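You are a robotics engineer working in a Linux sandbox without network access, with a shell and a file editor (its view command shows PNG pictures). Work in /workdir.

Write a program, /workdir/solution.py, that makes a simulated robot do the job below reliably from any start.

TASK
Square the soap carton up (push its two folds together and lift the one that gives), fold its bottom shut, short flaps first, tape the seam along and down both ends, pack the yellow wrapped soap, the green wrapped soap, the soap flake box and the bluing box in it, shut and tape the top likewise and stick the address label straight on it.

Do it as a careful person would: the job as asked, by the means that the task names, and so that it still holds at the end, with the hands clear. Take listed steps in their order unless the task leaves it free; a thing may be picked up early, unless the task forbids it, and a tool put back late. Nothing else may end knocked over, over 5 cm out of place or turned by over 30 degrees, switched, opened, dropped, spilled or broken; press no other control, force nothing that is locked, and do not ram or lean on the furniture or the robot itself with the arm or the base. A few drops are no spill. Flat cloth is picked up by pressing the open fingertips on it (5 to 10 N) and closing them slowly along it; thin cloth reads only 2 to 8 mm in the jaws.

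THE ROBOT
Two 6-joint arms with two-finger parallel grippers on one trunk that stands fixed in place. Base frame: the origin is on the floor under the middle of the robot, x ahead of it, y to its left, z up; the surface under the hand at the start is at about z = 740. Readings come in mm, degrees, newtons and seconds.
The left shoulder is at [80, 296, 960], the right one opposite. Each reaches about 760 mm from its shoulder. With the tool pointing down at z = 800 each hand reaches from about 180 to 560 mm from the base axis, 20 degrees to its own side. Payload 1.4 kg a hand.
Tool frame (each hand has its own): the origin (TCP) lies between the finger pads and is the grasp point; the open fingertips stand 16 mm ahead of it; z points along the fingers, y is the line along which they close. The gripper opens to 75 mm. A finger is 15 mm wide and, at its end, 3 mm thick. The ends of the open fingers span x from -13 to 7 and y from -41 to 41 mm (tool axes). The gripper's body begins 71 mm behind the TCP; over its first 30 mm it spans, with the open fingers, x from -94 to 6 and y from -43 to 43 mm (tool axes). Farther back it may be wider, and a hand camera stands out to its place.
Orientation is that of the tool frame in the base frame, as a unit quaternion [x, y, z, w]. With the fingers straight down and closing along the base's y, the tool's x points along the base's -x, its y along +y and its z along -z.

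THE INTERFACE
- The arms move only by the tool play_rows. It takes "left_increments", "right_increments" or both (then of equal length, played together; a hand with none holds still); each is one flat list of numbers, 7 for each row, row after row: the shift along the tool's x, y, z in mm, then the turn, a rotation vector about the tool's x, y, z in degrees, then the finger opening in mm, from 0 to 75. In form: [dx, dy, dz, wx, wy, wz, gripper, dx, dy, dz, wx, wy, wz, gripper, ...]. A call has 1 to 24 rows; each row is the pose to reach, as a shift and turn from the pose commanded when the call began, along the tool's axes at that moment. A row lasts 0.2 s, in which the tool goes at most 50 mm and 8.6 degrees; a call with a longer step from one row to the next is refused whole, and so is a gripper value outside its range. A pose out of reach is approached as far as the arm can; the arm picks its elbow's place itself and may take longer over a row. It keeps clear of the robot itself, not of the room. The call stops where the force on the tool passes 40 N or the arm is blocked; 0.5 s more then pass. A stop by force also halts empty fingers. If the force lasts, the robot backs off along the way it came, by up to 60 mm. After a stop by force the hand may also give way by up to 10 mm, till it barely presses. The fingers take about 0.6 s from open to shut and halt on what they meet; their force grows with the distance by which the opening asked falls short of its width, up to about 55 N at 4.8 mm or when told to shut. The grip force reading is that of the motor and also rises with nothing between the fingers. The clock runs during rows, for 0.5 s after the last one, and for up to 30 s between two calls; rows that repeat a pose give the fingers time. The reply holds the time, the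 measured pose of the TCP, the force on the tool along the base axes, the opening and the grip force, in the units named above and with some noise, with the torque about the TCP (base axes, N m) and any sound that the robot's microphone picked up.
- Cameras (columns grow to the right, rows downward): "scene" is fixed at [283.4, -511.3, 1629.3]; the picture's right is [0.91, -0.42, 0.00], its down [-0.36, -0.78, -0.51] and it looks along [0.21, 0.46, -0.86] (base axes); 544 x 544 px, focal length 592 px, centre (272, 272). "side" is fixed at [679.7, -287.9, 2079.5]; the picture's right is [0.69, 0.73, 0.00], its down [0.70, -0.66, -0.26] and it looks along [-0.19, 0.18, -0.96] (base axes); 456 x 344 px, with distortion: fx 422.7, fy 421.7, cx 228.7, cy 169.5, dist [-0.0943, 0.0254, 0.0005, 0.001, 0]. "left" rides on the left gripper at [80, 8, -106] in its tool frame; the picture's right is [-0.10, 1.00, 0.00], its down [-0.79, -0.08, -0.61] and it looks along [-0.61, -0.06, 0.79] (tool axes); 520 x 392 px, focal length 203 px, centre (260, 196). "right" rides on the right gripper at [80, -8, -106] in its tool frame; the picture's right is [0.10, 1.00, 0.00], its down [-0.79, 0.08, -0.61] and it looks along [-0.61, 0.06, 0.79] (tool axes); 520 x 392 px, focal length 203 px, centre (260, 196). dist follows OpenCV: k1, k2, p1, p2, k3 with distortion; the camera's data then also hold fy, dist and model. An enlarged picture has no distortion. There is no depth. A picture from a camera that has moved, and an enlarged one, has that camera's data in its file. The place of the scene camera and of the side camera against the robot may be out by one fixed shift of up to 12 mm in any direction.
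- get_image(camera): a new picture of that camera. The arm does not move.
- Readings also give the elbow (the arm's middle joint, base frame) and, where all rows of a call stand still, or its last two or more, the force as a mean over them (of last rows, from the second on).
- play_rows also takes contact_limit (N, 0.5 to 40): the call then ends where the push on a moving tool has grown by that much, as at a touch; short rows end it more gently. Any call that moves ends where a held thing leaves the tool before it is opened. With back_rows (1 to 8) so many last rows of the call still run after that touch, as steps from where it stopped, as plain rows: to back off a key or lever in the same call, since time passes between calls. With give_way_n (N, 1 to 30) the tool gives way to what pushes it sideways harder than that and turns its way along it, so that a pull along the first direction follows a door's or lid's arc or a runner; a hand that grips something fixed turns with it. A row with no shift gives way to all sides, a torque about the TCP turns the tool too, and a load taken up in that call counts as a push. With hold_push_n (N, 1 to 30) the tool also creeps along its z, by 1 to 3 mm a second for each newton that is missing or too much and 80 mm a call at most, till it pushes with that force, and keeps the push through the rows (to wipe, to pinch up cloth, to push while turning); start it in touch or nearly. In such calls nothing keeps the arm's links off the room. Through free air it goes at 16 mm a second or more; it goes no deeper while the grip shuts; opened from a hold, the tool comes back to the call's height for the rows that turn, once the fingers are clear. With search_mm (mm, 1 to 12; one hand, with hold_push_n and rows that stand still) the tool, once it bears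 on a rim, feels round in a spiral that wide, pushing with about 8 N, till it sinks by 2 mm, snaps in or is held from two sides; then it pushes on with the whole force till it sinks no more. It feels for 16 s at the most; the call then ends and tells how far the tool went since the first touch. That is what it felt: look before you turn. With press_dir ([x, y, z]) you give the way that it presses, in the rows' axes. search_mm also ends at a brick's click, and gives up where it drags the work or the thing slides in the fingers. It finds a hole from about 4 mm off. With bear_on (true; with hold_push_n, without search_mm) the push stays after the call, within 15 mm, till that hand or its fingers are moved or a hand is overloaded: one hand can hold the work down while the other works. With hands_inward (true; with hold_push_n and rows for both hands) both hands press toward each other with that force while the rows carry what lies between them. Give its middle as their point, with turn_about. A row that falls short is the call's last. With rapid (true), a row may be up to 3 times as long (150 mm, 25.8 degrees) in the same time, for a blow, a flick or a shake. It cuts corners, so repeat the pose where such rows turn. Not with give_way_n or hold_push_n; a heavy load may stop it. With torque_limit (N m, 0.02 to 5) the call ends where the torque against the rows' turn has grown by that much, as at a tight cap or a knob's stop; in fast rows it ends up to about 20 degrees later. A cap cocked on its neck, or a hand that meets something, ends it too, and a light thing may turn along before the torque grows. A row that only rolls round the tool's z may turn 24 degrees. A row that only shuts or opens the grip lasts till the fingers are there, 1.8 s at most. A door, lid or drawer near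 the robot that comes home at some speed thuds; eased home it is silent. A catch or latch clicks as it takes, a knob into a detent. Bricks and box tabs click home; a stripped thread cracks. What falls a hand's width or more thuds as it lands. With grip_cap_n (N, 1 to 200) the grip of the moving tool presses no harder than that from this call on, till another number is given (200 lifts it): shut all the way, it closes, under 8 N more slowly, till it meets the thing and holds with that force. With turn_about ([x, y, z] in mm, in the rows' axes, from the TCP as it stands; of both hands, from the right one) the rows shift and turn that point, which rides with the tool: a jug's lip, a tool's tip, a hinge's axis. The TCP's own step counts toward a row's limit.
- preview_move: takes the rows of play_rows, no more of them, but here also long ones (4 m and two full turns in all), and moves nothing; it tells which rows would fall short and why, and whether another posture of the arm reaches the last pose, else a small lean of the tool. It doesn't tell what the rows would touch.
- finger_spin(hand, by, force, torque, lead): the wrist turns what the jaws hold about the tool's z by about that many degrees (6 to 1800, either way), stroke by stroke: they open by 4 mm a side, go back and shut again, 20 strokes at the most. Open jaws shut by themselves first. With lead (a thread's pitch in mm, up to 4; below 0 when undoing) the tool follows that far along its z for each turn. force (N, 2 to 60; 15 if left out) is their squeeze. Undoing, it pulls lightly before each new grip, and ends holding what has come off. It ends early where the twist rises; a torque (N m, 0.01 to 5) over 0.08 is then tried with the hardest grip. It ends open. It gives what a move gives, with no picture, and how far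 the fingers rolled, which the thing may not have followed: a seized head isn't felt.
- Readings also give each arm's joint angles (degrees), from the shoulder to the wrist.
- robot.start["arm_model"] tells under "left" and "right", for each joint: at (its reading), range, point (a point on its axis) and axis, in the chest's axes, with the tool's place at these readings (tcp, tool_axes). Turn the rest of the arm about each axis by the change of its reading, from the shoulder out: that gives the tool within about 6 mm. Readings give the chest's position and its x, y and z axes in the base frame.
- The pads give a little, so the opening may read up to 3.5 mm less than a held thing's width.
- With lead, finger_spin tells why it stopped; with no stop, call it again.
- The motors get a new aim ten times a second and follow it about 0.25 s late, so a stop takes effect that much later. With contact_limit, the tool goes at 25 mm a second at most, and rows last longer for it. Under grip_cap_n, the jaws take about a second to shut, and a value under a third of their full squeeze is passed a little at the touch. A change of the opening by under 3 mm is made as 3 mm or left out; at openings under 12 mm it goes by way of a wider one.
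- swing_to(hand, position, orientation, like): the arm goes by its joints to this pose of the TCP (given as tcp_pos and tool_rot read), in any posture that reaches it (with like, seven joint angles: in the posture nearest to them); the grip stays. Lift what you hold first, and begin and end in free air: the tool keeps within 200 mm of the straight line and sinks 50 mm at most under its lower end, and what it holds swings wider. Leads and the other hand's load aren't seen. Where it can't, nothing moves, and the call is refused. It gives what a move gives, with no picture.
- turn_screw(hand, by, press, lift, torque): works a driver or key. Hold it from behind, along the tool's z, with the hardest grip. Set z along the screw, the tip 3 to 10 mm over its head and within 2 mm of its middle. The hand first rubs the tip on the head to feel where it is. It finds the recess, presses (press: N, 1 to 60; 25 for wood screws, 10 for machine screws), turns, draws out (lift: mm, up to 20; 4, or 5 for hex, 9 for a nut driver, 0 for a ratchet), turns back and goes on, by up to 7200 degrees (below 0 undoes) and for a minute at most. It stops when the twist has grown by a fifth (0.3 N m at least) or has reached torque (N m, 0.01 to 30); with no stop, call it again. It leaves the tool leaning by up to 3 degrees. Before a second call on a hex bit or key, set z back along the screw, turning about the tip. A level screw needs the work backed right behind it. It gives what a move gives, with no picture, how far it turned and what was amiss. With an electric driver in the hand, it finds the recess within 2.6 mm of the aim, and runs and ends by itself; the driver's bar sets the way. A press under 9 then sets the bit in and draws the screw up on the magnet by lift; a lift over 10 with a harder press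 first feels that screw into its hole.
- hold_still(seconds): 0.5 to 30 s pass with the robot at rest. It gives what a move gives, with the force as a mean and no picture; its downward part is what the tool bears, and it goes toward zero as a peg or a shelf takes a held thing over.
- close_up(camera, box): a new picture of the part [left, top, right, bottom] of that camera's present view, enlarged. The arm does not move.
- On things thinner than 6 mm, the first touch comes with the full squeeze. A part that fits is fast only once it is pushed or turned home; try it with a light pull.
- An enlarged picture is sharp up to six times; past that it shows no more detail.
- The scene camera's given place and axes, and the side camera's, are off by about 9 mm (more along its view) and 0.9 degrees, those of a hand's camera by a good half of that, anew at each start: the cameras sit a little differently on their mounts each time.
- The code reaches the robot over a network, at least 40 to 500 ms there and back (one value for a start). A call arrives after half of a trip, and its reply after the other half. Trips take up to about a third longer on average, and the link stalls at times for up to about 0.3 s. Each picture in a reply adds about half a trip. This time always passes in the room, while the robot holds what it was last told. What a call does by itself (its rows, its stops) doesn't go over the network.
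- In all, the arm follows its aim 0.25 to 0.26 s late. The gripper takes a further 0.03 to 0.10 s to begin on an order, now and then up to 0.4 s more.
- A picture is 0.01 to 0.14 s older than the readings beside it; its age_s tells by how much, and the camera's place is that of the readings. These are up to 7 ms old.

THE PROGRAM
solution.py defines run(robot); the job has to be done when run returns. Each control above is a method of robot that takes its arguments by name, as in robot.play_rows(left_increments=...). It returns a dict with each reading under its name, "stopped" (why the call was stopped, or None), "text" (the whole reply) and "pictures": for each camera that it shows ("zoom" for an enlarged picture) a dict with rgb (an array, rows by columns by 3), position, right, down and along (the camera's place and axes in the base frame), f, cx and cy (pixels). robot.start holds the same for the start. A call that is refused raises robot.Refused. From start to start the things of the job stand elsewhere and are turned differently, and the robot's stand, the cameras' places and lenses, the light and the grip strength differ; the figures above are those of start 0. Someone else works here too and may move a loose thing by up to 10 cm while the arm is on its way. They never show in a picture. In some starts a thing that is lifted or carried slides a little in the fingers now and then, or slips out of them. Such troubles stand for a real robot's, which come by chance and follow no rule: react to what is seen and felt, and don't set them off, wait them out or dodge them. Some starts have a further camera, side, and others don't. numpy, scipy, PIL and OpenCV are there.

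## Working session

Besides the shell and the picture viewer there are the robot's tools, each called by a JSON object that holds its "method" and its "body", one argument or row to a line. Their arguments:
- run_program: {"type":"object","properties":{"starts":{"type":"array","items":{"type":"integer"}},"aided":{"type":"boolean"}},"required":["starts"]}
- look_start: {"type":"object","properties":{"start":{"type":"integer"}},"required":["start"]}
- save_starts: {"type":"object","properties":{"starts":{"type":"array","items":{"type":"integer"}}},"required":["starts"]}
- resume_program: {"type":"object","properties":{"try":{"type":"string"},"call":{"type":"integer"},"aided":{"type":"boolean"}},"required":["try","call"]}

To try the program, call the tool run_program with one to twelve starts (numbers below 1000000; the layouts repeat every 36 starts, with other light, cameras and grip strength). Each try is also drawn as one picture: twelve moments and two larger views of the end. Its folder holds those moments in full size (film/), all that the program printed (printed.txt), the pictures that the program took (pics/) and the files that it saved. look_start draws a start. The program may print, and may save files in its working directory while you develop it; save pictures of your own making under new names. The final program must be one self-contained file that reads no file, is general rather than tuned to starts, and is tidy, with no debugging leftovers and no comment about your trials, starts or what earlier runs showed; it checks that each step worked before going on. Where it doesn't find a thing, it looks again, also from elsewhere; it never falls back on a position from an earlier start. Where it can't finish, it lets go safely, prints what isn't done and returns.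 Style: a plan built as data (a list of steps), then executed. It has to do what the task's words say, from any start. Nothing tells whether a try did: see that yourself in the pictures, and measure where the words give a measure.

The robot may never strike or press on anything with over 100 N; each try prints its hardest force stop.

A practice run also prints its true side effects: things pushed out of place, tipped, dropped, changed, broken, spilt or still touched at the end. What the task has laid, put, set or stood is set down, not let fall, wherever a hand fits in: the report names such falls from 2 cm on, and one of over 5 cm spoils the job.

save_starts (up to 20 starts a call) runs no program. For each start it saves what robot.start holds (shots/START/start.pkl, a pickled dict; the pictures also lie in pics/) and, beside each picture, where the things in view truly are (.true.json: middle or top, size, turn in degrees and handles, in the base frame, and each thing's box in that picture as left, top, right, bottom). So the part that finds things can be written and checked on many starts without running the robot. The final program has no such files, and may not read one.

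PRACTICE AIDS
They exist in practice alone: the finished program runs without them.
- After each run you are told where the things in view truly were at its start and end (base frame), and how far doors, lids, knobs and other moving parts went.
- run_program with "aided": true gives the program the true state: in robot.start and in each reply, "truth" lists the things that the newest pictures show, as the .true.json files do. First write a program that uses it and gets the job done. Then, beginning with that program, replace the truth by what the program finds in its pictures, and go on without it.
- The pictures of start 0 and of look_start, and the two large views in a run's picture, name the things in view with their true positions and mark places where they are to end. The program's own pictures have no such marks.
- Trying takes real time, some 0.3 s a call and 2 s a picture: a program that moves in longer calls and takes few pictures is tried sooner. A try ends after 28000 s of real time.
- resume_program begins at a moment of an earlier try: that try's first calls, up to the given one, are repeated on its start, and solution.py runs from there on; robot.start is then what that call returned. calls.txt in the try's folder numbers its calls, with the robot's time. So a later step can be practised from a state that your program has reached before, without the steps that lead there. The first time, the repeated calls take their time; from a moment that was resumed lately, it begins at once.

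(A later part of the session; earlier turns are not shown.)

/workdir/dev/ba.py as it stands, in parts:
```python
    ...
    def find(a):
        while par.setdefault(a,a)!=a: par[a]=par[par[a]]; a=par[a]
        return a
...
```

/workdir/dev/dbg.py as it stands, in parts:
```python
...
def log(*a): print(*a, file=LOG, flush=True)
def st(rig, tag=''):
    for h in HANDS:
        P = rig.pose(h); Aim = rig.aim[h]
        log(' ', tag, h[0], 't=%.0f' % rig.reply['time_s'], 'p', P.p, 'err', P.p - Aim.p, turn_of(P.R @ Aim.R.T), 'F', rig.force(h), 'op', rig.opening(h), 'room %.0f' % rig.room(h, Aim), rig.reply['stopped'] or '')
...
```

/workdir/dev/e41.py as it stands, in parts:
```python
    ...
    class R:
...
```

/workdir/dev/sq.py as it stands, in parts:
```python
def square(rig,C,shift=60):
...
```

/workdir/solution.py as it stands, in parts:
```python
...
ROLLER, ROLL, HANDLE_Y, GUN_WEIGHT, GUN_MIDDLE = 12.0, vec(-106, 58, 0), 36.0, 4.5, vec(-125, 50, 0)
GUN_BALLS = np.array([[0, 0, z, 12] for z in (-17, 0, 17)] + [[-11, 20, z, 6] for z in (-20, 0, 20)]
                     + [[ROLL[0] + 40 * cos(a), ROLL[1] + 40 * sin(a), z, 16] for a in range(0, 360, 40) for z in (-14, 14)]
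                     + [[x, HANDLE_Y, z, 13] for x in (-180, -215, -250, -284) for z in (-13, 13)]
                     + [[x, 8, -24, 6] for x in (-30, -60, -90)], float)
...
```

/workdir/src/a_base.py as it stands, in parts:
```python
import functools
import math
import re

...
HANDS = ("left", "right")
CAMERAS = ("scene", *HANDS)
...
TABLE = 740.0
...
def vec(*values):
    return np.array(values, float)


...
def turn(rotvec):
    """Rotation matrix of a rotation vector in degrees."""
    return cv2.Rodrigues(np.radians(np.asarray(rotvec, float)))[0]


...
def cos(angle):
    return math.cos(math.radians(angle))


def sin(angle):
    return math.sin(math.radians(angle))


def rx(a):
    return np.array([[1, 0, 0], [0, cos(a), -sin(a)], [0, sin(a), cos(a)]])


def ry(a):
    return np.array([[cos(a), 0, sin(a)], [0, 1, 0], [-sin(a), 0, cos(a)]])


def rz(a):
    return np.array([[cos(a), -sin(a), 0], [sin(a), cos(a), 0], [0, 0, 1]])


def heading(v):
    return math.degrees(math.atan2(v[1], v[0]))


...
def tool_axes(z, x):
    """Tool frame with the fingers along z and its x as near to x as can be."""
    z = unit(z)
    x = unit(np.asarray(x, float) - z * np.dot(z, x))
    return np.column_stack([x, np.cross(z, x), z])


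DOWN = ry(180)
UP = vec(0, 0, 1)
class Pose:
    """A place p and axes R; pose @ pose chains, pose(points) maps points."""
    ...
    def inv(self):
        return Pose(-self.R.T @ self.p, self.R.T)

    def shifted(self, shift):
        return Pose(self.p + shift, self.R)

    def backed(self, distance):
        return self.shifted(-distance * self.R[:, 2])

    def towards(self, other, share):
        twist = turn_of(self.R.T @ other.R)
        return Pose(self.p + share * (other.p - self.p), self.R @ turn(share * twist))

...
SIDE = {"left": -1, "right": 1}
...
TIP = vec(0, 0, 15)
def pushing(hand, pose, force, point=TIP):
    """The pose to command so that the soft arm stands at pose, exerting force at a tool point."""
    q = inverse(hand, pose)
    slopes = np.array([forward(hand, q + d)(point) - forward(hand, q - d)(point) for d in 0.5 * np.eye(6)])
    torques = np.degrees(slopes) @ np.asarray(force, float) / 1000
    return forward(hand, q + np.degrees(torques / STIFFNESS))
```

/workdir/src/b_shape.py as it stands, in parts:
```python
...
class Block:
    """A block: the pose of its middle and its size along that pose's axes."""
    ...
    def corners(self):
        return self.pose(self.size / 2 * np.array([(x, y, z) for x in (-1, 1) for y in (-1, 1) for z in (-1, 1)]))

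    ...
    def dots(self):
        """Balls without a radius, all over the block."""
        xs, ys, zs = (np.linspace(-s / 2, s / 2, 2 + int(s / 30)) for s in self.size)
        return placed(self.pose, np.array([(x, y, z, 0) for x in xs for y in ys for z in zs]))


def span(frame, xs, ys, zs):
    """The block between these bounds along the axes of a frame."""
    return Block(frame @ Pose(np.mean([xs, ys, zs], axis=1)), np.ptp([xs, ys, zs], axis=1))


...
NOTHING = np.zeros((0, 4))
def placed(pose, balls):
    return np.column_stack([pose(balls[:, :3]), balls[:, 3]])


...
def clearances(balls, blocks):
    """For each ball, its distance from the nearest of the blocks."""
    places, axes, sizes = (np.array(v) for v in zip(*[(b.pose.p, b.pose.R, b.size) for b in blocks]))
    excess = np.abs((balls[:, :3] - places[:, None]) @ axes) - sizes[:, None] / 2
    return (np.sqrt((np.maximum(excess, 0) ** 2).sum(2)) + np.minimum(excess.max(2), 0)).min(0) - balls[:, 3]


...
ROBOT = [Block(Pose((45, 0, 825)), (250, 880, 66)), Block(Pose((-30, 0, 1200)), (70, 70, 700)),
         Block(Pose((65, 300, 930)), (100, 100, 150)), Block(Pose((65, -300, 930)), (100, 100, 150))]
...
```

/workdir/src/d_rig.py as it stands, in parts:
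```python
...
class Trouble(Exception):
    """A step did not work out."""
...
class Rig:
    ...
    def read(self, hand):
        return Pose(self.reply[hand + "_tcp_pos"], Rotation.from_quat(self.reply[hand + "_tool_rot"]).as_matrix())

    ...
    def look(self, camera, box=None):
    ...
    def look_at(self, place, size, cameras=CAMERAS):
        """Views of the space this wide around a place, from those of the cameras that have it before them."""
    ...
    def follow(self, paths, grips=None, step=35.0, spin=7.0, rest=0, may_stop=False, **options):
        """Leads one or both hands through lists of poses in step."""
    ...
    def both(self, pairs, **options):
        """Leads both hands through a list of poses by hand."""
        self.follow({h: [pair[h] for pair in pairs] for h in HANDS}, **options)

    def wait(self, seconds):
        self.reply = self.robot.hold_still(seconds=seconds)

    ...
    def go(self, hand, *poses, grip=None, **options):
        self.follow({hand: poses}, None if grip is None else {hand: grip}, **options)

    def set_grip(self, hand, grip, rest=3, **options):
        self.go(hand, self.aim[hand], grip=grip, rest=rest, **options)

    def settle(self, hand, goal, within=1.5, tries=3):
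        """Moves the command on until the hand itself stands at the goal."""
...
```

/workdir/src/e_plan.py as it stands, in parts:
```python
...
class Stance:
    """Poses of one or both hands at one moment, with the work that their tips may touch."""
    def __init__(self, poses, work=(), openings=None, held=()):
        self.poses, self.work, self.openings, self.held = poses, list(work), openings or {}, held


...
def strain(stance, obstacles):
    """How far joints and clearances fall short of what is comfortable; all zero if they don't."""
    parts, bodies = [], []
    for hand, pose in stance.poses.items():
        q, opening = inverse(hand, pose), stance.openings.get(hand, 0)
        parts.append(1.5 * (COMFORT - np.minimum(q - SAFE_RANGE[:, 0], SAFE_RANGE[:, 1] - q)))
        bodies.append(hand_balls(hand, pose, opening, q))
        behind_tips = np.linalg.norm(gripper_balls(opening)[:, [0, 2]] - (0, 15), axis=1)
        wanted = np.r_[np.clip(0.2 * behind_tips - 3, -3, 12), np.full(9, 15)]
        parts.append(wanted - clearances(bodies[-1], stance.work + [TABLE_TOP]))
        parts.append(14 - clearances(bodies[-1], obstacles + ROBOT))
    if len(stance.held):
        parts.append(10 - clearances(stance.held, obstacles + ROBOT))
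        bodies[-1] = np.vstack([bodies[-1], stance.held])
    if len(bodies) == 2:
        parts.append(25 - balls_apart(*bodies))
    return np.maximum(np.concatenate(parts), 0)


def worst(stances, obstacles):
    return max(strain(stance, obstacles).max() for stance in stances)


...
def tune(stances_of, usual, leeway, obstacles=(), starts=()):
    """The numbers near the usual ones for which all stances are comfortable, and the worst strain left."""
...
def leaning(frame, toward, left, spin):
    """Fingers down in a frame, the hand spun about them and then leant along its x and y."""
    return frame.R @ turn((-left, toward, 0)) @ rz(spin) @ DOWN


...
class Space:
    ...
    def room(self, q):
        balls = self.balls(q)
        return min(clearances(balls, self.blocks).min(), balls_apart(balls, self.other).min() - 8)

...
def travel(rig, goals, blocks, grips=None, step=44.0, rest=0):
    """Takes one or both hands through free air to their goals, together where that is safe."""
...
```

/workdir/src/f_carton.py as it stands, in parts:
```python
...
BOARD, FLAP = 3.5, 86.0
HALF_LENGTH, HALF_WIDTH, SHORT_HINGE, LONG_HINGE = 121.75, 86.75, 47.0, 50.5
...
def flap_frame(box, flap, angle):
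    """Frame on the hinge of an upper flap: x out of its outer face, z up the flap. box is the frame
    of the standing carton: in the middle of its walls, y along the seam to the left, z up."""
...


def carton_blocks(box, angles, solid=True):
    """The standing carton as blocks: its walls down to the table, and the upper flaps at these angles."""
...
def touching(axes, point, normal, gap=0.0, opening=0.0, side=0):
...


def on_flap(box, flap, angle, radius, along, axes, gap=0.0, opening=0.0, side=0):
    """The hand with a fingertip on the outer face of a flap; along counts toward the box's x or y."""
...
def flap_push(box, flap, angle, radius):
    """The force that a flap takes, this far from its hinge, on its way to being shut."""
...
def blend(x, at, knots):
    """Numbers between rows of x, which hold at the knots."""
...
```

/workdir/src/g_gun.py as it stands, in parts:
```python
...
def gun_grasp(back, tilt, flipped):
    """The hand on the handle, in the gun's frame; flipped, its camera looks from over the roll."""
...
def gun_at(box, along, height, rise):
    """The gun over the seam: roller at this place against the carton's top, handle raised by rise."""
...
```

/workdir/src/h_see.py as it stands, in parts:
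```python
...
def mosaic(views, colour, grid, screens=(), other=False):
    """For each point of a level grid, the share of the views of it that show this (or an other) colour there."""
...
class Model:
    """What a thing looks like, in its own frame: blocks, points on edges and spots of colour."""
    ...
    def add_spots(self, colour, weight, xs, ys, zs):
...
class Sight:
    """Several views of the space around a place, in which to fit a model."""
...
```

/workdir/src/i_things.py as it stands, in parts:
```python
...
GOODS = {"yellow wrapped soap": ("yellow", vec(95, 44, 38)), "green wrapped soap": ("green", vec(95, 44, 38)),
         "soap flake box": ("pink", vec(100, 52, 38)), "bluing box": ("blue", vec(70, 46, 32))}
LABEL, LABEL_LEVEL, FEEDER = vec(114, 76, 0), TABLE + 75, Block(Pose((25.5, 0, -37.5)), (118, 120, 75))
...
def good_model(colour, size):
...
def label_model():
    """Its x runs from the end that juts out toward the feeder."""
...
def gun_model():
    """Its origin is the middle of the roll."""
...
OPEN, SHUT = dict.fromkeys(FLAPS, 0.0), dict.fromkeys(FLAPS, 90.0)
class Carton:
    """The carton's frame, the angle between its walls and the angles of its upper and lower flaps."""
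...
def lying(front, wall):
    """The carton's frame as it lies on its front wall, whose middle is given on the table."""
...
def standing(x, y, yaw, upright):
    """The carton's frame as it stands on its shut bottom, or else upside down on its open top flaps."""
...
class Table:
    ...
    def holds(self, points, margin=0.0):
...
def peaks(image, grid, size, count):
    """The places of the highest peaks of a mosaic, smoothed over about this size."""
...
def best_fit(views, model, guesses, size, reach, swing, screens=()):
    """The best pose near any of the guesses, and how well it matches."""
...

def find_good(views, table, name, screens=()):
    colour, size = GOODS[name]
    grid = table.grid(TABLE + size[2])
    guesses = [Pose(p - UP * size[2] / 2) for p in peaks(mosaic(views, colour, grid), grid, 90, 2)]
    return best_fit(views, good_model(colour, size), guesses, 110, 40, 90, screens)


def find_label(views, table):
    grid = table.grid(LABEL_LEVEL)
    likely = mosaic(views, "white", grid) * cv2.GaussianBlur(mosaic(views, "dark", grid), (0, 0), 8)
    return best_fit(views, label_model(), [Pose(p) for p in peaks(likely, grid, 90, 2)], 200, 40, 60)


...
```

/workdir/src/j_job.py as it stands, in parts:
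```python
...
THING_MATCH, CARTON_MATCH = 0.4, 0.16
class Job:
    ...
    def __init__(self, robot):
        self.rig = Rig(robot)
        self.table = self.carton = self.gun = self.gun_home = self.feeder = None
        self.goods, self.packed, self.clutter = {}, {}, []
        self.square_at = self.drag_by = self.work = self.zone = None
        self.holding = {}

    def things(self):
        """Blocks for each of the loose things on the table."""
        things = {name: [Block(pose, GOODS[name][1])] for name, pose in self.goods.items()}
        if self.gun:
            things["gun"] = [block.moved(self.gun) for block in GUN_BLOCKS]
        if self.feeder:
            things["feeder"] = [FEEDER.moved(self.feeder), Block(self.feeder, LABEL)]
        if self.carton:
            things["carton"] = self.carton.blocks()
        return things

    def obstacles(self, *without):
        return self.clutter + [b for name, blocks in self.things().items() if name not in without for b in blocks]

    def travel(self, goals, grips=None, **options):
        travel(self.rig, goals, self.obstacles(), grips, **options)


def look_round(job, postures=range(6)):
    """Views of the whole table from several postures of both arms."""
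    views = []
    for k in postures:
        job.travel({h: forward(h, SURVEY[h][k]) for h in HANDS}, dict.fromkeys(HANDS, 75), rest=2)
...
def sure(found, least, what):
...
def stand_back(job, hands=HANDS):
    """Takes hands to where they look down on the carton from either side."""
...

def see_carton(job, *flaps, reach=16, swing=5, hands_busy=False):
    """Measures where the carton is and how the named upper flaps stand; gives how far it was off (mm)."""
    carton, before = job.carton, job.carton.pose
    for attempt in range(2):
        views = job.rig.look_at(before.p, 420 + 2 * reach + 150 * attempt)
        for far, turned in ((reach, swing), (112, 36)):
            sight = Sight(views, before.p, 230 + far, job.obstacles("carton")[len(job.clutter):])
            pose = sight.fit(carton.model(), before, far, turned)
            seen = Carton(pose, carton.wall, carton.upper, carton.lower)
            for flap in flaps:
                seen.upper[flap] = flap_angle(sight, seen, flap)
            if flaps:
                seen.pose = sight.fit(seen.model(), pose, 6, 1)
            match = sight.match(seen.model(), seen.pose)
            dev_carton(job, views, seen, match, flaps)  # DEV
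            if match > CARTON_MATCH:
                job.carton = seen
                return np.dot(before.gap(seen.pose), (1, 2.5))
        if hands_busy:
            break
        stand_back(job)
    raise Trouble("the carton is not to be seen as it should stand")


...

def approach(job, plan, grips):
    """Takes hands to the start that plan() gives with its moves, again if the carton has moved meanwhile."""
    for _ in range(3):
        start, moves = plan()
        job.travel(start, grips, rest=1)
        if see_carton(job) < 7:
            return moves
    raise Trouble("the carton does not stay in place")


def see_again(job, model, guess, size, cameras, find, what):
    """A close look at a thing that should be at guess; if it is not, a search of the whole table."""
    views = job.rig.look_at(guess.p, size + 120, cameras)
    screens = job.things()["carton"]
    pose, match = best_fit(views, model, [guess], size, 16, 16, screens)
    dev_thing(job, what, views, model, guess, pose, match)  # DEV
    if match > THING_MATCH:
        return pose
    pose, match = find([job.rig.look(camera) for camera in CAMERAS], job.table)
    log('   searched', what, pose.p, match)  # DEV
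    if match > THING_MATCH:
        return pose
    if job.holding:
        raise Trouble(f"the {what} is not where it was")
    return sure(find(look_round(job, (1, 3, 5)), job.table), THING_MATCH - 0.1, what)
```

```bash
cd /workdir && python3 - <<'E'
p='src/j_job.py'; s=open(p).read()
s=s.replace("things = {name: [Block(pose, GOODS[name][1])] for name, pose in self.goods.items()}","things = {name: [block] for name, block in self.goods.items()}")
s=s.replace('''def see_again(job, model, guess, size, cameras, find, what):
    """A close look at a thing that should be at guess; if it is not, a search of the whole table."""
    views = job.rig.look_at(guess.p, size + 120, cameras)
    screens = job.things()["carton"]
    pose, match = best_fit(views, model, [guess], size, 16, 16, screens)
    dev_thing(job, what, views, model, guess, pose, match)  # DEV
    if match > THING_MATCH:
        return pose
    pose, match = find([job.rig.look(camera) for camera in CAMERAS], job.table)
    log('   searched', what, pose.p, match)  # DEV
    if match > THING_MATCH:
        return pose
    if job.holding:
        raise Trouble(f"the {what} is not where it was")
    return sure(find(look_round(job, (1, 3, 5)), job.table), THING_MATCH - 0.1, what)
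''','''def see_close(job, model, guess, size, hand):
    """The pose of a thing that is about at guess, from a close look; None if it is not there."""
    views = job.rig.look_at(guess.p, size + 120, ("scene", hand))
    pose, match = best_fit(views, model, [guess], size, 16, 16, job.carton.blocks())
    dev_thing(job, views, model, guess, pose, match)  # DEV
    return pose if match > THING_MATCH else None


def search(job, find, what):
    """Looks for a thing all over the table: from where the hands are, then from elsewhere."""
    found, match = find([job.rig.look(camera) for camera in CAMERAS], job.table)
    log('   searched', what, match)  # DEV
    if match > THING_MATCH + 0.1:
        return found
    return sure(find(look_round(job, (1, 3, 5)), job.table), THING_MATCH - 0.1, what)
''')
open(p,'w').write(s)
p='src/i_things.py'; s=open(p).read()
a=s.index("def find_good"); b=s.index("def find_label")
s=s[:a]+'''def find_good(views, table, name):
    """The block of one of the goods, lying flat or else on its side, and how well it matches."""
    colour, (length, width, height) = GOODS[name]
    grid, fits = table.grid(TABLE + height), []
    places = peaks(mosaic(views, colour, grid), grid, 90, 2)
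    for size in (vec(length, width, height), vec(length, height, width)):
        guesses = [Pose((*p[:2], TABLE + size[2] / 2)) for p in places]
        pose, match = best_fit(views, good_model(colour, size), guesses, 110, 40, 90)
        fits.append((Block(pose, size), match))
        if match > 0.6:
            break
    return max(fits, key=lambda fit: fit[1])


'''+s[b:]
open(p,'w').write(s)
E
cat > src/k_goods.py <<'E'

# ---------------------------------------------------------------- moving and packing the goods

EASY, FEASIBLE = 6.0, 13.0
SLOTS = dict(zip(GOODS, (32, -32, 32, -32)))


def good_grasp(size, along, pitch=0.0, roll=0.0):
    return Pose((along, 0, 23 - size[2] / 2), ry(pitch) @ rx(180 + roll))


def grasp_stances(hand, good, grasp, wide=22):
    """At one of the goods and just clear of it."""
    core, pose = Block(good.pose, good.size - (0, 20, 0)), good.pose @ grasp
    return [Stance({hand: p}, [core], {hand: round(good.size[1] + wide)}) for p in (pose, pose.backed(80))]


def slot_of(job, name):
    """Where it is to lie in the carton: two side by side and two on these, clear of the left flap's swing."""
    size, box = (job.goods.get(name) or job.packed[name]).size, job.carton.pose
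    place = vec(SLOTS[name], -22, size[2] / 2 - LONG_HINGE + 1.5 * BOARD)
    for below in [good for other, good in job.packed.items() if other != name and SLOTS[other] == SLOTS[name]]:
        place[2] += below.size[2]
    return Block(box @ Pose(place, rz(90)), size)


def slot_stances(job, name, grasp):
    slot, box = slot_of(job, name), job.carton.pose
    walls, pose = carton_blocks(box, job.carton.upper, solid=False), slot.pose @ grasp
    return [Stance({"right": pose.shifted(share * over_flaps(slot) * UP)}, walls, {"right": round(slot.size[1] + 8)})
            for share in (0, 0.3, 1)]


def over_flaps(good):
    """How far above its place it clears the open flaps."""
    return TABLE + 2 * LONG_HINGE + FLAP + 20 - (good.pose.p[2] - good.size[2] / 2)


def pick_plan(job, name, hand, to_pack):
    """The strain, the good's block turned the handier way round, and the grasp on it."""
    plans = []
    for good in (Block(job.goods[name].pose @ Pose(R=rz(a)), job.goods[name].size) for a in (0, 180)):
        def stances(x):
            grasp = good_grasp(good.size, *x)
            for stance in grasp_stances(hand, good, grasp):
                stance.others = job.carton.blocks()
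                yield stance
            if to_pack:
                yield from slot_stances(job, name, grasp)

        x, left = tune(stances, (8 + 5 * to_pack, 0, 0), (6, 14, 4), job.obstacles(name, "carton"))
        plans.append((left + np.abs(x[1:]) @ (0.03, 0.15), good, good_grasp(good.size, *x)))
    return min(plans, key=lambda plan: plan[0])


def pick(job, name, hand, to_pack=False):
    rig, colour = job.rig, GOODS[name][0]
    for _ in range(4):
        strained, good, grasp = pick_plan(job, name, hand, to_pack)
        if strained > FEASIBLE + 5:
            raise Trouble(f"no way to take hold of the {name}")
        job.travel({hand: (good.pose @ grasp).backed(80)}, {hand: round(good.size[1] + 22)}, rest=2)
        pose = see_close(job, good_model(colour, good.size), good.pose, 110, hand)
        job.goods[name] = Block(pose, good.size) if pose else search(job, functools.partial(find_good, name=name), name)
        if pose and np.dot(pose.gap(good.pose), (1, 1)) < 18:
            break
    else:
        raise Trouble(f"the {name} does not stay in place")
    close_in(rig, hand, pose @ grasp, 40)
    rig.set_grip(hand, 0, rest=6, grip_cap_n=25)
    if not -6 < rig.opening(hand) - good.size[1] < 4:
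        raise Trouble(f"the fingers missed the {name}")
    grasp = Pose(pose.inv()(rig.pose(hand).p) * (1, 0, 1), grasp.R)
    length, width, height = good.size
    balls = np.array([(x, 0, 0, max(width, height) / 2 + 2) for x in np.linspace(-1, 1, 4) * (length / 2 - 16)])
    job.take_up(hand, name, grasp, balls)
    rig.go(hand, rig.aim[hand].shifted(28 * UP), step=15)


def close_in(rig, hand, pose, distance):
    """Brings the fingers exactly to a pose, along their own direction from this far back."""
    rig.go(hand, pose.backed(distance), step=25, rest=1)
    rig.settle(hand, pose.backed(distance))
    lag = rig.aim[hand].p - rig.pose(hand).p
    rig.go(hand, pose.shifted(lag * (1, 1, 0)), step=14, rest=1)
    rig.settle(hand, pose, tries=2)


def put(job, hand, place, height, wide):
    """Sets down what the hand holds, from this high above its place, and withdraws the same way."""
    rig, (name, grasp) = job.rig, job.holding[hand]
    pose, near = place.pose @ grasp, min(height, 48)
    job.travel({hand: pose.shifted(height * UP)}, step=36, rest=1)
    rig.go(hand, pose.shifted(near * UP), step=25, rest=1)
    rig.settle(hand, pose.shifted(near * UP), tries=2)
    lag = rig.aim[hand].p - rig.pose(hand).p
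    rig.go(hand, pose.shifted(lag * (1, 1, 0) - 2 * UP), step=12, rest=2)
    if rig.pose(hand).p[2] > pose.p[2] + 18:
        rig.go(hand, pose.shifted(height * UP), step=25)
        raise Trouble(f"something is in the way of the {name}")
    rig.set_grip(hand, round(place.size[1] + wide), rest=3, grip_cap_n=200, may_stop=True)
    job.let_be(hand, place)
    rig.go(hand, rig.aim[hand].shifted(50 * UP), step=15)
    rig.go(hand, pose.shifted(max(height, 75) * UP), step=30, rest=1)


def hand_over_spot(job):
    return vec(max(job.table.near + 68, 300), job.work.p[1] + 222, TABLE)


def free_spot(job, name, grasp, for_right):
    """The free place on the table nearest to the hand-over spot where the left hand can set the good down:
    one from which the right hand can pack it, or else one outside the working zone."""
    size, obstacles = job.goods[name].size, job.obstacles(name)
    grid = job.table.grid(TABLE + size[2] / 2, 30, 15.0).reshape(-1, 3)
    grid = grid[np.argsort(np.linalg.norm(grid - hand_over_spot(job), axis=1))[:1500]]
    blocks = obstacles + ([] if for_right else [Block(b.pose, b.size - 26) for b in job.zone])
    grid = grid[clearances(np.column_stack([grid, np.full(len(grid), size[1] / 2)]), blocks) > 28]
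    best = FEASIBLE, None
    for place in grid[:(60 if for_right else 400)]:
        for yaw in range(0, 360, 20):
            good = Block(Pose(place, rz(yaw)), size)
            if job.rig.room("left", good.pose @ grasp) < 3:
                continue
            if clearances(good.dots(), blocks).min() < 28 or not job.table.holds(good.corners(), 12).all():
                continue
            strained = worst(grasp_stances("left", good, grasp), obstacles)
            if for_right:
                turned = [Block(good.pose @ Pose(R=rz(a)), size) for a in (0, 180)]
                strained = max(strained, min(worst(grasp_stances("right", g, good_grasp(size, 13)), obstacles) for g in turned))
            best = min(best, (strained, good), key=lambda option: option[0])
        if best[0] < 3:
            break
    if not best[1]:
        raise Trouble(f"no free place for the {name}")
    return best[1]


def shift_good(job, name, for_right):
    pick(job, name, "left")
    put(job, "left", free_spot(job, name, job.holding["left"][1], for_right), 28, 22)


def pack(job, name):
    """The right hand lays it in the carton; the left hand first brings it within that hand's reach."""
    if pick_plan(job, name, "right", True)[0] > EASY:
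        shift_good(job, name, True)
        stand_back(job, ["left"])
    see_carton(job)
    pick(job, name, "right", True)
    slot = slot_of(job, name)
    put(job, "right", slot, over_flaps(slot), 9)
    job.packed[name] = job.goods.pop(name)
    seen = see_close(job, good_model(GOODS[name][0], slot.size), slot.pose, 110, "right")
    if not seen:
        raise Trouble(f"the {name} is not to be seen in the carton")
    stand_back(job, ["right"])
E
cat > src/l_square.py <<'E'

# ---------------------------------------------------------------- making room and squaring the carton

PAD, PAD_NORMAL = vec(0, 7.7, 3), vec(0, cos(20), sin(20))
RAMP, SLIDE = -32, 40


def at_fold(hand, front, across, height, lean, force=(0, 0), spin=0.0):
    """A closed hand with its fingertip (left) or the finger's outside (right) in the carton's middle plane."""
    point, axes = (TIP if hand == "left" else PAD), front.R @ rx(lean) @ DOWN @ turn(spin * PAD_NORMAL)
    pose = Pose(front((0, across, height)) - axes @ point, axes)
    return pushing(hand, pose, front.R @ vec(0, *force), point) if any(force) else pose


def at_corner(front, wall, spin, push=0.0, draw=0.0):
    """The right hand under the fold that rises, pushing along the right wall and drawing it round."""
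    foot = -114 - np.interp(wall, (55, 90), (0, SLIDE))
    force = push * vec(cos(wall), -sin(wall)) + draw * vec(sin(wall), cos(wall))
    return at_fold("right", front, foot - 170 * cos(wall) - 3 * sin(wall), 7.5 + 170 * sin(wall),
                   np.interp(wall, (35, 65, 90, 135), (0, -25, -28, -36)), force, np.interp(wall, (20, 70), (0, spin)))


def corner_spin(rig, front):
    """The spin of the right hand that leaves its joints most room on the fold's way, and that room."""
    rooms = {spin: min(rig.room("right", at_corner(front, wall, spin)) for wall in (35, 70, 90, 110, 137))
             for spin in range(-60, 61, 10)}
    spin = max(rooms, key=lambda s: min(rooms[s], 15) - abs(s) / 20)
    return spin, rooms[spin]


def flat_block(front):
    return span(front, (-137, 137), (-292, 122), (0, 15))


def squaring_zone(front):
    """The space that carton and hands sweep in squaring and the quarter turn."""
    return [span(front, (-137, 165), (-292, 125), (0, 180)), span(front, (-137, 137), (100, 205), (55, 180)),
            span(front, (-12, 45), (120, 215), (0, 100)), span(front, (-20, 100), (130, 235), (28, 100)),
            span(front, (-12, 40), (-318, -290), (0, 100))]


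def working_zone(work):
    return [span(work, (-150, 130), (-135, 135), (0, 250))]


def drag_routes(start, goal):
    back = Pose((goal.p[0], *start.p[1:]), start.R)
    return [[start, goal], [start, back, goal], [start, Pose(back.p, goal.R), goal], [start, Pose(goal.p, start.R), goal]]


def drag_zone(route):
    return [flat_block(a.towards(b, share)) for a, b in zip(route, route[1:]) for share in (0.25, 0.5, 0.75, 1)]


def choose_places(job):
    """Where to square the carton, how to draw it there and where to work on it: in easy reach,
    clear of the feeder and the gun, and with few goods in the way."""
    rig, things, start = job.rig, job.things(), job.carton.front()
    fixed = np.vstack([block.dots() for block in things["feeder"] + things["gun"]])
    goods = [good.dots() for good in job.goods.values()]
    room_now = np.minimum(clearances(fixed, [flat_block(start)]) - 1, 15)

    def crowding(zone, wanted):
        return np.max(wanted - clearances(fixed, zone), initial=0) + 1.5 * sum(clearances(g, zone).min() < 12 for g in goods)

    def work_cost(work):
        off_table = max(0, job.table.near + 135 - work.p[0])
        return crowding(working_zone(work), 22) + math.dist(work.p[:2], (420, -175)) / 8 + off_table / 3

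    job.work = min((Pose((x, y, TABLE), rz(35)) for x in range(385, 441, 11) for y in range(-215, -140, 10)), key=work_cost)
    options = []
    for x, y, yaw in itertools.product(range(370, 441, 14), range(-230, -60, 16), (0, 4, 8)):
        front = Pose((x, y, TABLE), rz(yaw))
        cost = crowding(squaring_zone(front), 15) + max(0, job.table.near + 90 - x) + math.dist((x, y), (400, -150)) / 40
        options.append((cost, front))
    best = np.inf, None, None
    for cost, front in sorted(options, key=lambda option: option[0]):
        if cost > best[0]:
            break
        pressed = {"left": at_fold("left", front, 122, 0, RAMP, (-20, -12)), "right": at_fold("right", front, -286, 36, 0, (22, 0))}
        rooms = [rig.room(h, pose) for h, pose in pressed.items()] + [corner_spin(rig, front)[1]]
        cost += max(0, 10 - min(rooms)) * 1.5
        for route in drag_routes(start, front):
            best = min(best, (cost + crowding(drag_zone(route), room_now) + len(route) / 3, front, route), key=lambda b: b[0])
    cost, job.square_at, job.route = best
    spot = Pose(hand_over_spot(job))
    job.zone = (drag_zone(job.route) + squaring_zone(job.square_at) + working_zone(job.work)
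                + [span(spot, (-50, 50), (-40, 40), (0, 50))])
    log('places', job.square_at.p, heading(job.square_at.R[:, 0]), 'route', len(job.route), 'work', job.work.p, 'cost %.1f %.1f' % (cost, work_cost(job.work)))  # DEV


def make_room(job):
    """Sets aside the goods that lie where the carton and the hands will need room."""
    choose_places(job)
    for _ in range(len(GOODS) + 1):
        in_way = [name for name, good in job.goods.items() if clearances(good.dots(), job.zone[:-1]).min() < 10]
        if not in_way:
            return
        shift_good(job, min(in_way, key=lambda name: pick_plan(job, name, "left", False)[0]), False)
    raise Trouble("goods still lie in the way")


def drag_plan(job, route):
    """For each hand, its pose on the flat carton as a function of the carton's place and of a gap."""
    presses = {}
    for hand, middle in (("left", 25), ("right", -175)):
        def press(x, front, gap=0.0, middle=middle):
            point = front((105 * np.tanh(x[0] / 105), middle + 80 * np.tanh(x[1] / 80), 11))
            return touching(leaning(front, *x[2:]), point, UP, gap)

        def stances(x):
            return [Stance({hand: press(x, front, gap)}, [span(front, (-137, 137), (-292, 122), (0, 10))])
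                    for front in route for gap in (0, 35)]

        x, left = tune(stances, (-10, 0, 0, -8 * SIDE[hand], 0), (40, 35, 12, 12, 30), job.obstacles("carton"))
        log('  drag', hand, x, round(left, 1))  # DEV
        presses[hand] = functools.partial(press, x)
    return presses


def draw_near(job):
    """Slides the flat carton to where it is to be squared, under a fingertip of each hand."""
    rig = job.rig
    for attempt in range(3):
        if job.carton.wall > 10 or np.dot(job.carton.front().gap(job.square_at), (1, 4)) < 14 + 8 * attempt:
            return

        def plan():
            route = [job.carton.front()] + job.route[1:][-1 if attempt else 0:]
            presses = drag_plan(job, route)
            return {h: presses[h](route[0], 35) for h in HANDS}, (route, presses)

        route, presses = approach(job, plan, dict.fromkeys(HANDS, 0))

        def pressing(front, toward):
            drags = {h: presses[h](toward)(TIP) - presses[h](front)(TIP) for h in HANDS}
            return {h: pushing(h, presses[h](front), 3 * d / (np.linalg.norm(d) + 0.5) - 7 * UP) for h, d in drags.items()}

        rig.both([{h: presses[h](route[0]) for h in HANDS}, pressing(route[0], route[0])], step=12, rest=1)
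        rig.both([pressing(a.towards(b, k), a.towards(b, k + 0.1)) for a, b in zip(route, route[1:])
                  for k in np.linspace(0, 1, 5)], step=12, spin=3, rest=2)
        st(rig, 'dragged')  # DEV
        rig.both([pressing(route[-1], route[-1]), {h: presses[h](route[-1], 60) for h in HANDS}], step=15, rest=1)
        job.carton.pose = lying(route[-1], job.carton.wall)
        see_carton(job, reach=48, swing=12)
    raise Trouble("the flat carton does not come along")


def see_walls(job, front):
    """Measures the carton as it lies about there on its front wall, with the angle between its walls."""
    stand_back(job)
    sight = Sight(job.rig.look_at(lying(front, 80).p, 520), lying(front, 80).p, 340, job.obstacles("carton")[len(job.clutter):])

    def match(front, wall):
        return sight.match(Carton(front, wall).model(), lying(front, wall), 2.1)

    def fitted(front, wall, reach, swing):
        return Carton(sight.fit(Carton(front, wall).model(), lying(front, wall), reach, swing), wall).front()

    options = []
    for wall in (88, 76, 100, 2, 25, 45, 60):
        place = fitted(front, wall, 48, 10)
        wall = max(np.clip(wall + np.arange(-12, 13.0), 2, 135), key=lambda w: match(place, w))
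        place = fitted(place, wall, 8, 2)
        options.append((match(place, wall), place, wall))
        if options[-1][0] > CARTON_MATCH + 0.08:
            break
    _, place, wall = max(options, key=lambda option: option[0])
    log('  walls', [(round(o[0], 2), o[2]) for o in options])  # DEV
    job.carton = Carton(lying(place, wall), wall)


def square_up(job):
    """Pushes the two folds together and lifts the right one, then leans the walls over so that they stay square."""
    rig = job.rig
    if job.carton.wall > 10:
        see_walls(job, job.carton.front())

    def plan():
        front, wall = job.carton.front(), job.carton.wall
        right = at_fold("right", front, -308, 50, 0) if wall < 10 else at_corner(front, wall, 0).shifted(front.R @ (0, -25, 25))
        return {"left": at_fold("left", front, 160 + max(0, wall - 60), 50, RAMP), "right": right}, None

    approach(job, plan, dict.fromkeys(HANDS, 0))
    front, start = job.carton.front(), job.carton.wall
    spin = corner_spin(rig, front)[0]
    left, right = (functools.partial(at_fold, hand, front) for hand in HANDS)
    if start < 10:
        rig.both([{"left": left(135, 8, RAMP), "right": right(-308, 20, 0)}], step=20)
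        rig.follow({"left": [left(128, 2, RAMP), left(122, 0, RAMP, (-6, -8)), left(122, 0, RAMP, (-7, -12))],
                    "right": [right(-297, 13, 0, (0, -2)), right(-290, 13, 0, (4, -1)), right(-290, 13, 0, (7, 0)),
                              right(-288, 36, 0, (8, 2))]}, step=8)
        rig.both([{"left": left(122, 0, RAMP, (-20, -12)), "right": right(-286, 36, 0, (22, 0))}], step=10, spin=3, rest=1)
    rising = []
    for wall in np.arange(min(max(15, start), 90), 91, 5):
        push, lifted = np.interp(wall, (10, 25, 45, 90), (20, 13, 6, 3)), np.interp(wall, (45, 55), (0, 1))
        foot = 124 - np.interp(wall, (55, 90), (0, SLIDE)) + 5 * lifted
        rising.append({"left": left(foot, 11 * lifted, RAMP, (-push * cos(wall) - 1.5, np.interp(wall, (40, 50), (-6, 0)))),
                       "right": at_corner(front, wall, spin, push, 1.3)})
    rig.both(rising + [{"left": rising[-1]["left"], "right": at_corner(front, 90, spin, 6, 1.3)}], step=14, spin=4)
    st(rig, 'square')  # DEV
    job.carton = Carton(lying(front @ Pose((0, -SLIDE, 0)), 90))
    rig.go("left", left(140 - SLIDE, 15, RAMP), left(190 - SLIDE, 105, RAMP))
    job.travel({"left": left(290, 190, -10)})
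    rig.go("right", *[at_corner(front, wall, spin, 5, 1.3) for wall in np.linspace(95, 137, 8)], step=14)
    rig.wait(8)
    rig.go("right", *[at_corner(front, wall, spin, 3) for wall in np.linspace(137, 88, 8)],
           at_corner(front, 88, spin).shifted(front.R @ (0, -25, 30)), step=20)
    see_walls(job, job.carton.front())
    see_carton(job)
    if abs(job.carton.wall - 90) > 9:
        raise Trouble("the carton has not come square")
E
cat > src/m_turn.py <<'E'

# ---------------------------------------------------------------- turning the carton between two fingertips

def pinch_pose(axis, hand, x, gap=0.0):
    """Closed fingertips on a short wall, where the y of axis meets it."""
    slant, swing, roll = x
    normal, along = -SIDE[hand] * axis.R[:, 1], axis.R @ vec(sin(swing), 0, -cos(swing))
    axes = tool_axes(along * sin(slant) - normal * cos(slant), np.cross(axis.R[:, 1], along)) @ rz(-SIDE[hand] * roll)
    return touching(axes, axis.p + normal * (HALF_LENGTH + BOARD / 2), normal, gap)


def carry(job, stages_of, squeeze):
    """Pinches the carton and takes the pinch through stages (lists of axes), pausing after each for it to swing."""
    rig = job.rig

    def plan():
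        stages, leans = stages_of(job.carton.pose), {}
        axes = [axis for stage in stages for axis in stage]
        keys = [(axes[0], 25), (axes[-1], 25), (axes[0], 0)] + [(stage[-1], 0) for stage in stages]
        for hand in HANDS:
            def stances(x):
                return [Stance({hand: pinch_pose(axis, hand, x, gap)}, [Block(axis, (330, 247, 330))]) for axis, gap in keys]

            leans[hand], left = tune(stances, (52, 40, -18), (8, 25, 4), job.obstacles("carton"))
            log('  pinch', hand, leans[hand], round(left, 1))  # DEV
        return {h: pinch_pose(axes[0], h, leans[h], 25) for h in HANDS}, leans

    leans = approach(job, plan, dict.fromkeys(HANDS, 0))
    stages = stages_of(job.carton.pose)

    def pinch(axis, gap=0.0, force=0.0, lift=0.0):
        return {h: pushing(h, pinch_pose(axis, h, leans[h], gap), force * SIDE[h] * axis.R[:, 1] + lift * UP) for h in HANDS}

    rig.both([pinch(stages[0][0], 2), pinch(stages[0][0], 0, squeeze)], step=8, rest=1)
    for stage in stages:
        rig.both([pinch(axis, 0, squeeze, 0.6) for axis in stage], step=9, spin=3, rest=3)
        dev_note(job, 'carry')  # DEV
    rig.both([pinch(stages[-1][-1], 25)], step=12, rest=1)
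    rig.both([{h: pose.backed(60) for h, pose in pinch(stages[-1][-1], 25).items()}], step=30)


def level_frame(box):
    """The frame on the table under the carton's middle, with its y along the carton's."""
    return Pose((*box.p[:2], TABLE), rz(heading(box.R[:, 1]) - 90))


def ahead(frame, *places):
    return [frame @ Pose((x, 0, z)) for x, z in places]


def work_pose(job, upright):
    return standing(*job.work.p[:2], heading(job.work.R[:, 0]), upright)


def turn_bottom_up(job):
    """Lifted near its bottom end, the lying carton swings to hang upside down, and is set down so."""
    def stages(box):
        swing = ahead(level_frame(box), (-36, box.p[2] - TABLE - 12), (-24, 135), (4, 180), (34, 208))
        over, down = ahead(job.work, (-12, 213), (-12, 171))
        return [swing, [swing[-1].towards(over, k) for k in np.linspace(0, 1, 6)], [down]]

    if job.carton.pose.R[2, 2] < 0.5:
        carry(job, stages, 4)
        job.carton = Carton(work_pose(job, False), job.carton.wall)
    bring_to_work(job, False)


def turn_upright(job):
    """Lifted low and off its middle, the carton swings most of the way over, and is laid on its bottom."""
    def stages(box):
        start = ahead(level_frame(box), (-19, box.p[2] - TABLE - 35), (-19, box.p[2] - TABLE - 15))
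        return [start + ahead(job.work, (-5, 145), (0, 164)), ahead(job.work, (-55, 160)),
                ahead(job.work, (-50, 137), (-15, 132), (12, 114), (32, 87), (19, 87))]

    if job.carton.lower == OPEN:
        carry(job, stages, 8)
        job.carton = Carton(work_pose(job, True), lower=SHUT)
    bring_to_work(job, True)


def bring_to_work(job, upright):
    """Checks how the carton stands, and lifts it to the work place if it is off."""
    def stages(box):
        height = box.p[2] - TABLE + 28
        start, goal = level_frame(box) @ Pose((0, 0, height)), job.work @ Pose((0, 0, height))
        return [[start] + [start.towards(goal, k).shifted(12 * UP) for k in np.linspace(0, 1, 5)] + [goal]]

    for attempt in range(3):
        stand_back(job)
        see_carton(job, reach=48, swing=14)
        far, turned = level_frame(job.carton.pose).gap(job.work)
        if far < 26 + 8 * attempt and turned < 4.5 + attempt:
            return
        carry(job, stages, 6)
        job.carton.pose = work_pose(job, upright)
    raise Trouble("the carton does not come to stand in its place")
E
cat > src/n_flaps.py <<'E'

# ---------------------------------------------------------------- folding the flaps

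def creasing_plan(job, hand):
    """An open hand's pose, by flap angle, as one finger folds its short flap in and the other stays outside."""
    box, side = job.carton.pose, -SIDE[hand]

    def pose(x, angle, gap=0.0):
        toward, left, spin = blend(x[:9], angle, (0, 70, 131))
        radius = np.interp(angle, (0, 90), (66, 58))
        return on_flap(box, hand, angle, radius, x[9], leaning(box, toward, side * left, spin), gap, 75, -side)

    def stances(x):
        return [Stance({hand: pose(x, angle, gap)}, carton_blocks(box, {"far": 0, "near": 0, hand: angle}, solid=False), {hand: 75})
                for angle, gap in ((0, 20), (0, 0), (35, 0), (70, 0), (100, 0), (131, 0))]

    x, left = tune(stances, (0, 25, 0, 0, 15, 0, 0, 0, 0, -35), (15, 15, 20, 12, 12, 12, 8, 3, 3, 10), job.obstacles("carton"))
    log('  crease', hand, x, round(left, 1))  # DEV
    return functools.partial(pose, x)


def keeping_plan(job):
    """The closed right hand's pose, by flap angle, as it folds its short flap and keeps it down near the hinge."""
    box = job.carton.pose

    def pose(x, angle, gap=0.0):
        return on_flap(box, "right", angle, 34, -14, leaning(box, *x), gap)

    def stances(x):
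        return [Stance({"right": pose(x, angle, gap)}, carton_blocks(box, {"far": far, "near": near, "right": angle}))
                for angle, gap, far, near in ((0, 20, 0, 0), (0, 0, 0, 0), (92, 0, 45, 35), (92, 0, 72, 0))]

    x, left = tune(stances, (0, -32, -90), (6, 4, 10), job.obstacles("carton"))
    log('  keep', x, round(left, 1))  # DEV
    return functools.partial(pose, x)


def fold_short_flaps(job):
    """Each flap is pinched against its wall, so that it stays down; over the goods, the right one is held down instead."""
    rig, creasing = job.rig, ["left"] if job.packed else list(HANDS)

    def plan():
        poses = {h: creasing_plan(job, h) if h in creasing else keeping_plan(job) for h in HANDS}
        return {h: poses[h](0, 20) for h in HANDS}, poses

    poses = approach(job, plan, {h: 75 * (h in creasing) for h in HANDS})
    box = job.carton.pose

    def push(hand, angle):
        if hand in creasing:
            return pushing(hand, poses[hand](angle), flap_push(box, hand, angle, 60), vec(0, SIDE[hand] * 39, 14))
        return pushing(hand, poses[hand](min(angle, 92)), flap_push(box, hand, min(angle, 92), 34) * np.interp(angle, (80, 110), (1, 1.3)))

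    rig.follow({h: [push(h, angle) for angle in np.linspace(0, 131, 14)] for h in HANDS}, step=20, rest=1)
    dev_note(job, '131')  # DEV
    rig.follow({h: [poses[h](131)] for h in creasing}, dict.fromkeys(creasing, 0), rest=6, may_stop=True)
    rig.wait(3)
    dev_note(job, 'pinched')  # DEV
    rig.follow({h: [poses[h](131)] for h in creasing}, dict.fromkeys(creasing, 75), rest=2, may_stop=True)
    rig.follow({h: [poses[h](angle) for angle in (115, 100, 85, 70)] + [poses[h](70).backed(70)] for h in creasing}, step=25)
    job.carton.upper.update(left=88.0, right=88.0)
    job.keeping = None if len(creasing) == 2 else poses["right"]
    stand_back(job, creasing)
    see_carton(job, *HANDS, hands_busy=bool(job.keeping))
    if min(job.carton.upper[h] for h in HANDS) < 80:
        raise Trouble("a short flap has sprung back")


def flap_grip(box, flap, angle, x):
    """The left hand on the left end of a long flap."""
    tilt, radius, along = x
    frame, side = flap_frame(box, flap, angle), box.R[:, 1]
    return Pose(frame((0, 0, radius)) + along * side, tool_axes(-side * cos(tilt) - frame.R[:, 2] * sin(tilt), -frame.R[:, 2]))


def fold_long_flap(job, flap):
    """The left hand rolls it most of the way down and lets it spring back to about half."""
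    rig = job.rig

    def plan():
        box, start = job.carton.pose, job.carton.upper[flap]
        others = carton_blocks(box, {f: angle for f, angle in job.carton.upper.items() if f != flap})

        def stances(x):
            return [Stance({"left": flap_grip(box, flap, angle, x).backed(back)}, others, {"left": opening})
                    for angle, back, opening in ((start, 50, 30), (start, 0, 30), (35, 0, 4), (72, 0, 4), (45, 60, 25))]

        x, left = tune(stances, (20, 62, 96), (15, 3, 2), job.obstacles("carton"))
        log('  grip', flap, x, round(left, 1))  # DEV
        return {"left": flap_grip(box, flap, start, x).backed(50)}, x

    x = approach(job, plan, {"left": 32}, flap)
    box, start = job.carton.pose, job.carton.upper[flap]
    rig.go("left", flap_grip(box, flap, start, x), step=15, rest=1)
    rig.settle("left", flap_grip(box, flap, start, x), tries=1)
    rig.set_grip("left", 0)
    if not 1 < rig.opening("left") < 6:
        raise Trouble(f"the fingers missed the {flap} flap")

    def wound(angle, twist=3.0):
        pose = pushing("left", flap_grip(box, flap, angle, x), -3.5 * UP)
        return Pose(pose.p, turn(-twist * flap_frame(box, flap, 0).R[:, 1]) @ pose.R)

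    rig.go("left", wound(start, 0), *[wound(angle) for angle in np.linspace(start + 7, max(start + 7, 35), 5)], step=15, rest=1)
    dev_note(job, '35')  # DEV
    if job.keeping and flap == "near":
        rig.go("right", job.keeping(90), job.keeping(90).backed(110), step=20)
        job.keeping = None
    rig.go("left", *[wound(angle) for angle in np.linspace(42, 72, 5)], step=15, rest=2)
    rig.wait(3)
    dev_note(job, '72')  # DEV
    rig.go("left", flap_grip(box, flap, 60, x), flap_grip(box, flap, 45, x), step=15, spin=8)
    rig.set_grip("left", 25, rest=2, may_stop=True)
    rig.go("left", flap_grip(box, flap, 45, x).backed(75), step=20)
    job.carton.upper[flap] = 42.0
    see_carton(job, flap)
    if job.carton.upper[flap] < 30:
        raise Trouble(f"the {flap} flap has sprung back")


def straddle(box, x, height):
    """The open left hand across the seam, a fingertip over each long flap."""
    axes = leaning(box, 0, x[1], -90)
    return Pose(box((0, x[0], LONG_HINGE + BOARD / 2 + height)) - axes @ vec(-5, 0, 15), axes)


def press_flaps_shut(job):
    """Presses both long flaps flat with the left hand and keeps them so; gives that hand's pose."""
    rig = job.rig

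    def plan():
        box = job.carton.pose

        def stances(x):
            return [Stance({"left": straddle(box, x, 85)}, openings={"left": 75}),
                    Stance({"left": straddle(box, x, 0)}, carton_blocks(box, SHUT), {"left": 55})]

        x = tune(stances, (80, 38), (5, 10), job.obstacles("carton"))[0]
        return {"left": straddle(box, x, 90)}, x

    x = approach(job, plan, {"left": 75})
    box = job.carton.pose
    rig.go("left", straddle(box, x, 55), pushing("left", straddle(box, x, 30), -4 * UP), step=15, rest=1)
    rig.go("left", pushing("left", straddle(box, x, 0), -12 * UP), grip=55, step=10, rest=3)
    st(rig, 'pressed')  # DEV
    if box.inv()(rig.pose("left")((-5, 0, 15)))[2] > LONG_HINGE + 14:
        raise Trouble("the long flaps do not go down")
    job.carton.upper = dict(SHUT)
    see_carton(job)
    return straddle(box, x, 0)
E
cat > src/o_tape.py <<'E'

# ---------------------------------------------------------------- taping

FOR_TAPING, FOR_SHIFTING = gun_grasp(178, 10, True), gun_grasp(225, 0, False)


def gun_strain(job, gun, grasp):
    lifted = gun.shifted(55 * UP)
    return worst([Stance({"right": p}, openings={"right": 52}) for p in (gun @ grasp, (gun @ grasp).backed(70), lifted @ grasp)],
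                 job.obstacles("gun"))


def bearing(job, gun, force=(0, 0, 0)):
    """The pose to command so that the held gun stands at a pose, its roller pushing with a force."""
    grasp = job.holding["right"][1]
    pose = pushing("right", gun @ grasp, GUN_WEIGHT * UP, grasp.inv()(GUN_MIDDLE))
    return pushing("right", pose, force, grasp.inv().p)


def take_gun(job, grasp):
    rig = job.rig
    for _ in range(3):
        expected = job.gun
        job.travel({"right": (expected @ grasp).backed(70)}, {"right": 52}, rest=2)
        pose = see_close(job, gun_model(), expected @ Pose(ROLL), 380, "right")
        job.gun = pose @ Pose(-ROLL) if pose else search(job, find_gun, "tape gun")
        if pose and np.dot(job.gun.gap(expected), (1, 2)) < 25:
            break
        if gun_strain(job, job.gun, grasp) > FEASIBLE:
            raise Trouble("the tape gun has been moved")
    else:
        raise Trouble("the tape gun does not stay in place")
    close_in(rig, "right", job.gun @ grasp, 42)
    rig.set_grip("right", 0, rest=4, grip_cap_n=200)
    if not 17 < rig.opening("right") < 26:
        raise Trouble("the fingers missed the tape gun's handle")
    along, _, height = job.gun.inv()(rig.pose("right").p)
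    job.take_up("right", "gun", Pose((along, HANDLE_Y, height), grasp.R), GUN_BALLS)


def release_gun(job, gun):
    rig, pose = job.rig, gun @ job.holding["right"][1]
    rig.go("right", pose.shifted(-UP), step=10, rest=1)
    rig.set_grip("right", 52, may_stop=True)
    job.let_be("right", gun)
    rig.go("right", pose.backed(75), step=25)


def lay_gun(job, gun):
    job.travel({"right": bearing(job, gun.shifted(50 * UP))})
    job.rig.go("right", bearing(job, gun.shifted(8 * UP)), step=12)
    release_gun(job, gun)


def shift_gun(job, goal):
    """Slides the gun on the table, held by its handle from the robot's side."""
    def stances(x):
        return [Stance({"right": (gun @ gun_grasp(*x, False)).backed(back)}, openings={"right": 52})
                for gun in (job.gun, goal) for back in (0, 70)]

    x, left = tune(stances, (228, 0), (5, 15), job.obstacles("gun"))
    log('  shift gun', x, round(left, 1), job.gun.gap(goal))  # DEV
    take_gun(job, gun_grasp(*x, False))
    grasp, middle = job.holding["right"][1], Pose(GUN_MIDDLE)
    way = [(job.gun @ middle).towards(goal @ middle, k) @ middle.inv() for k in np.linspace(0, 1, 6)]
    job.rig.go("right", *[(gun @ grasp).shifted(3 * UP) for gun in way], step=15, spin=6, rest=1)
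    job.rig.settle("right", (goal @ grasp).shifted(UP), within=3, tries=2)
    release_gun(job, goal)


def handy_gun_pose(job, near):
    """The nearest pose in which the gun lies free and can be held as taping needs."""
    middle, others, best = Pose(GUN_MIDDLE), job.obstacles("gun") + working_zone(job.work), (np.inf, None)
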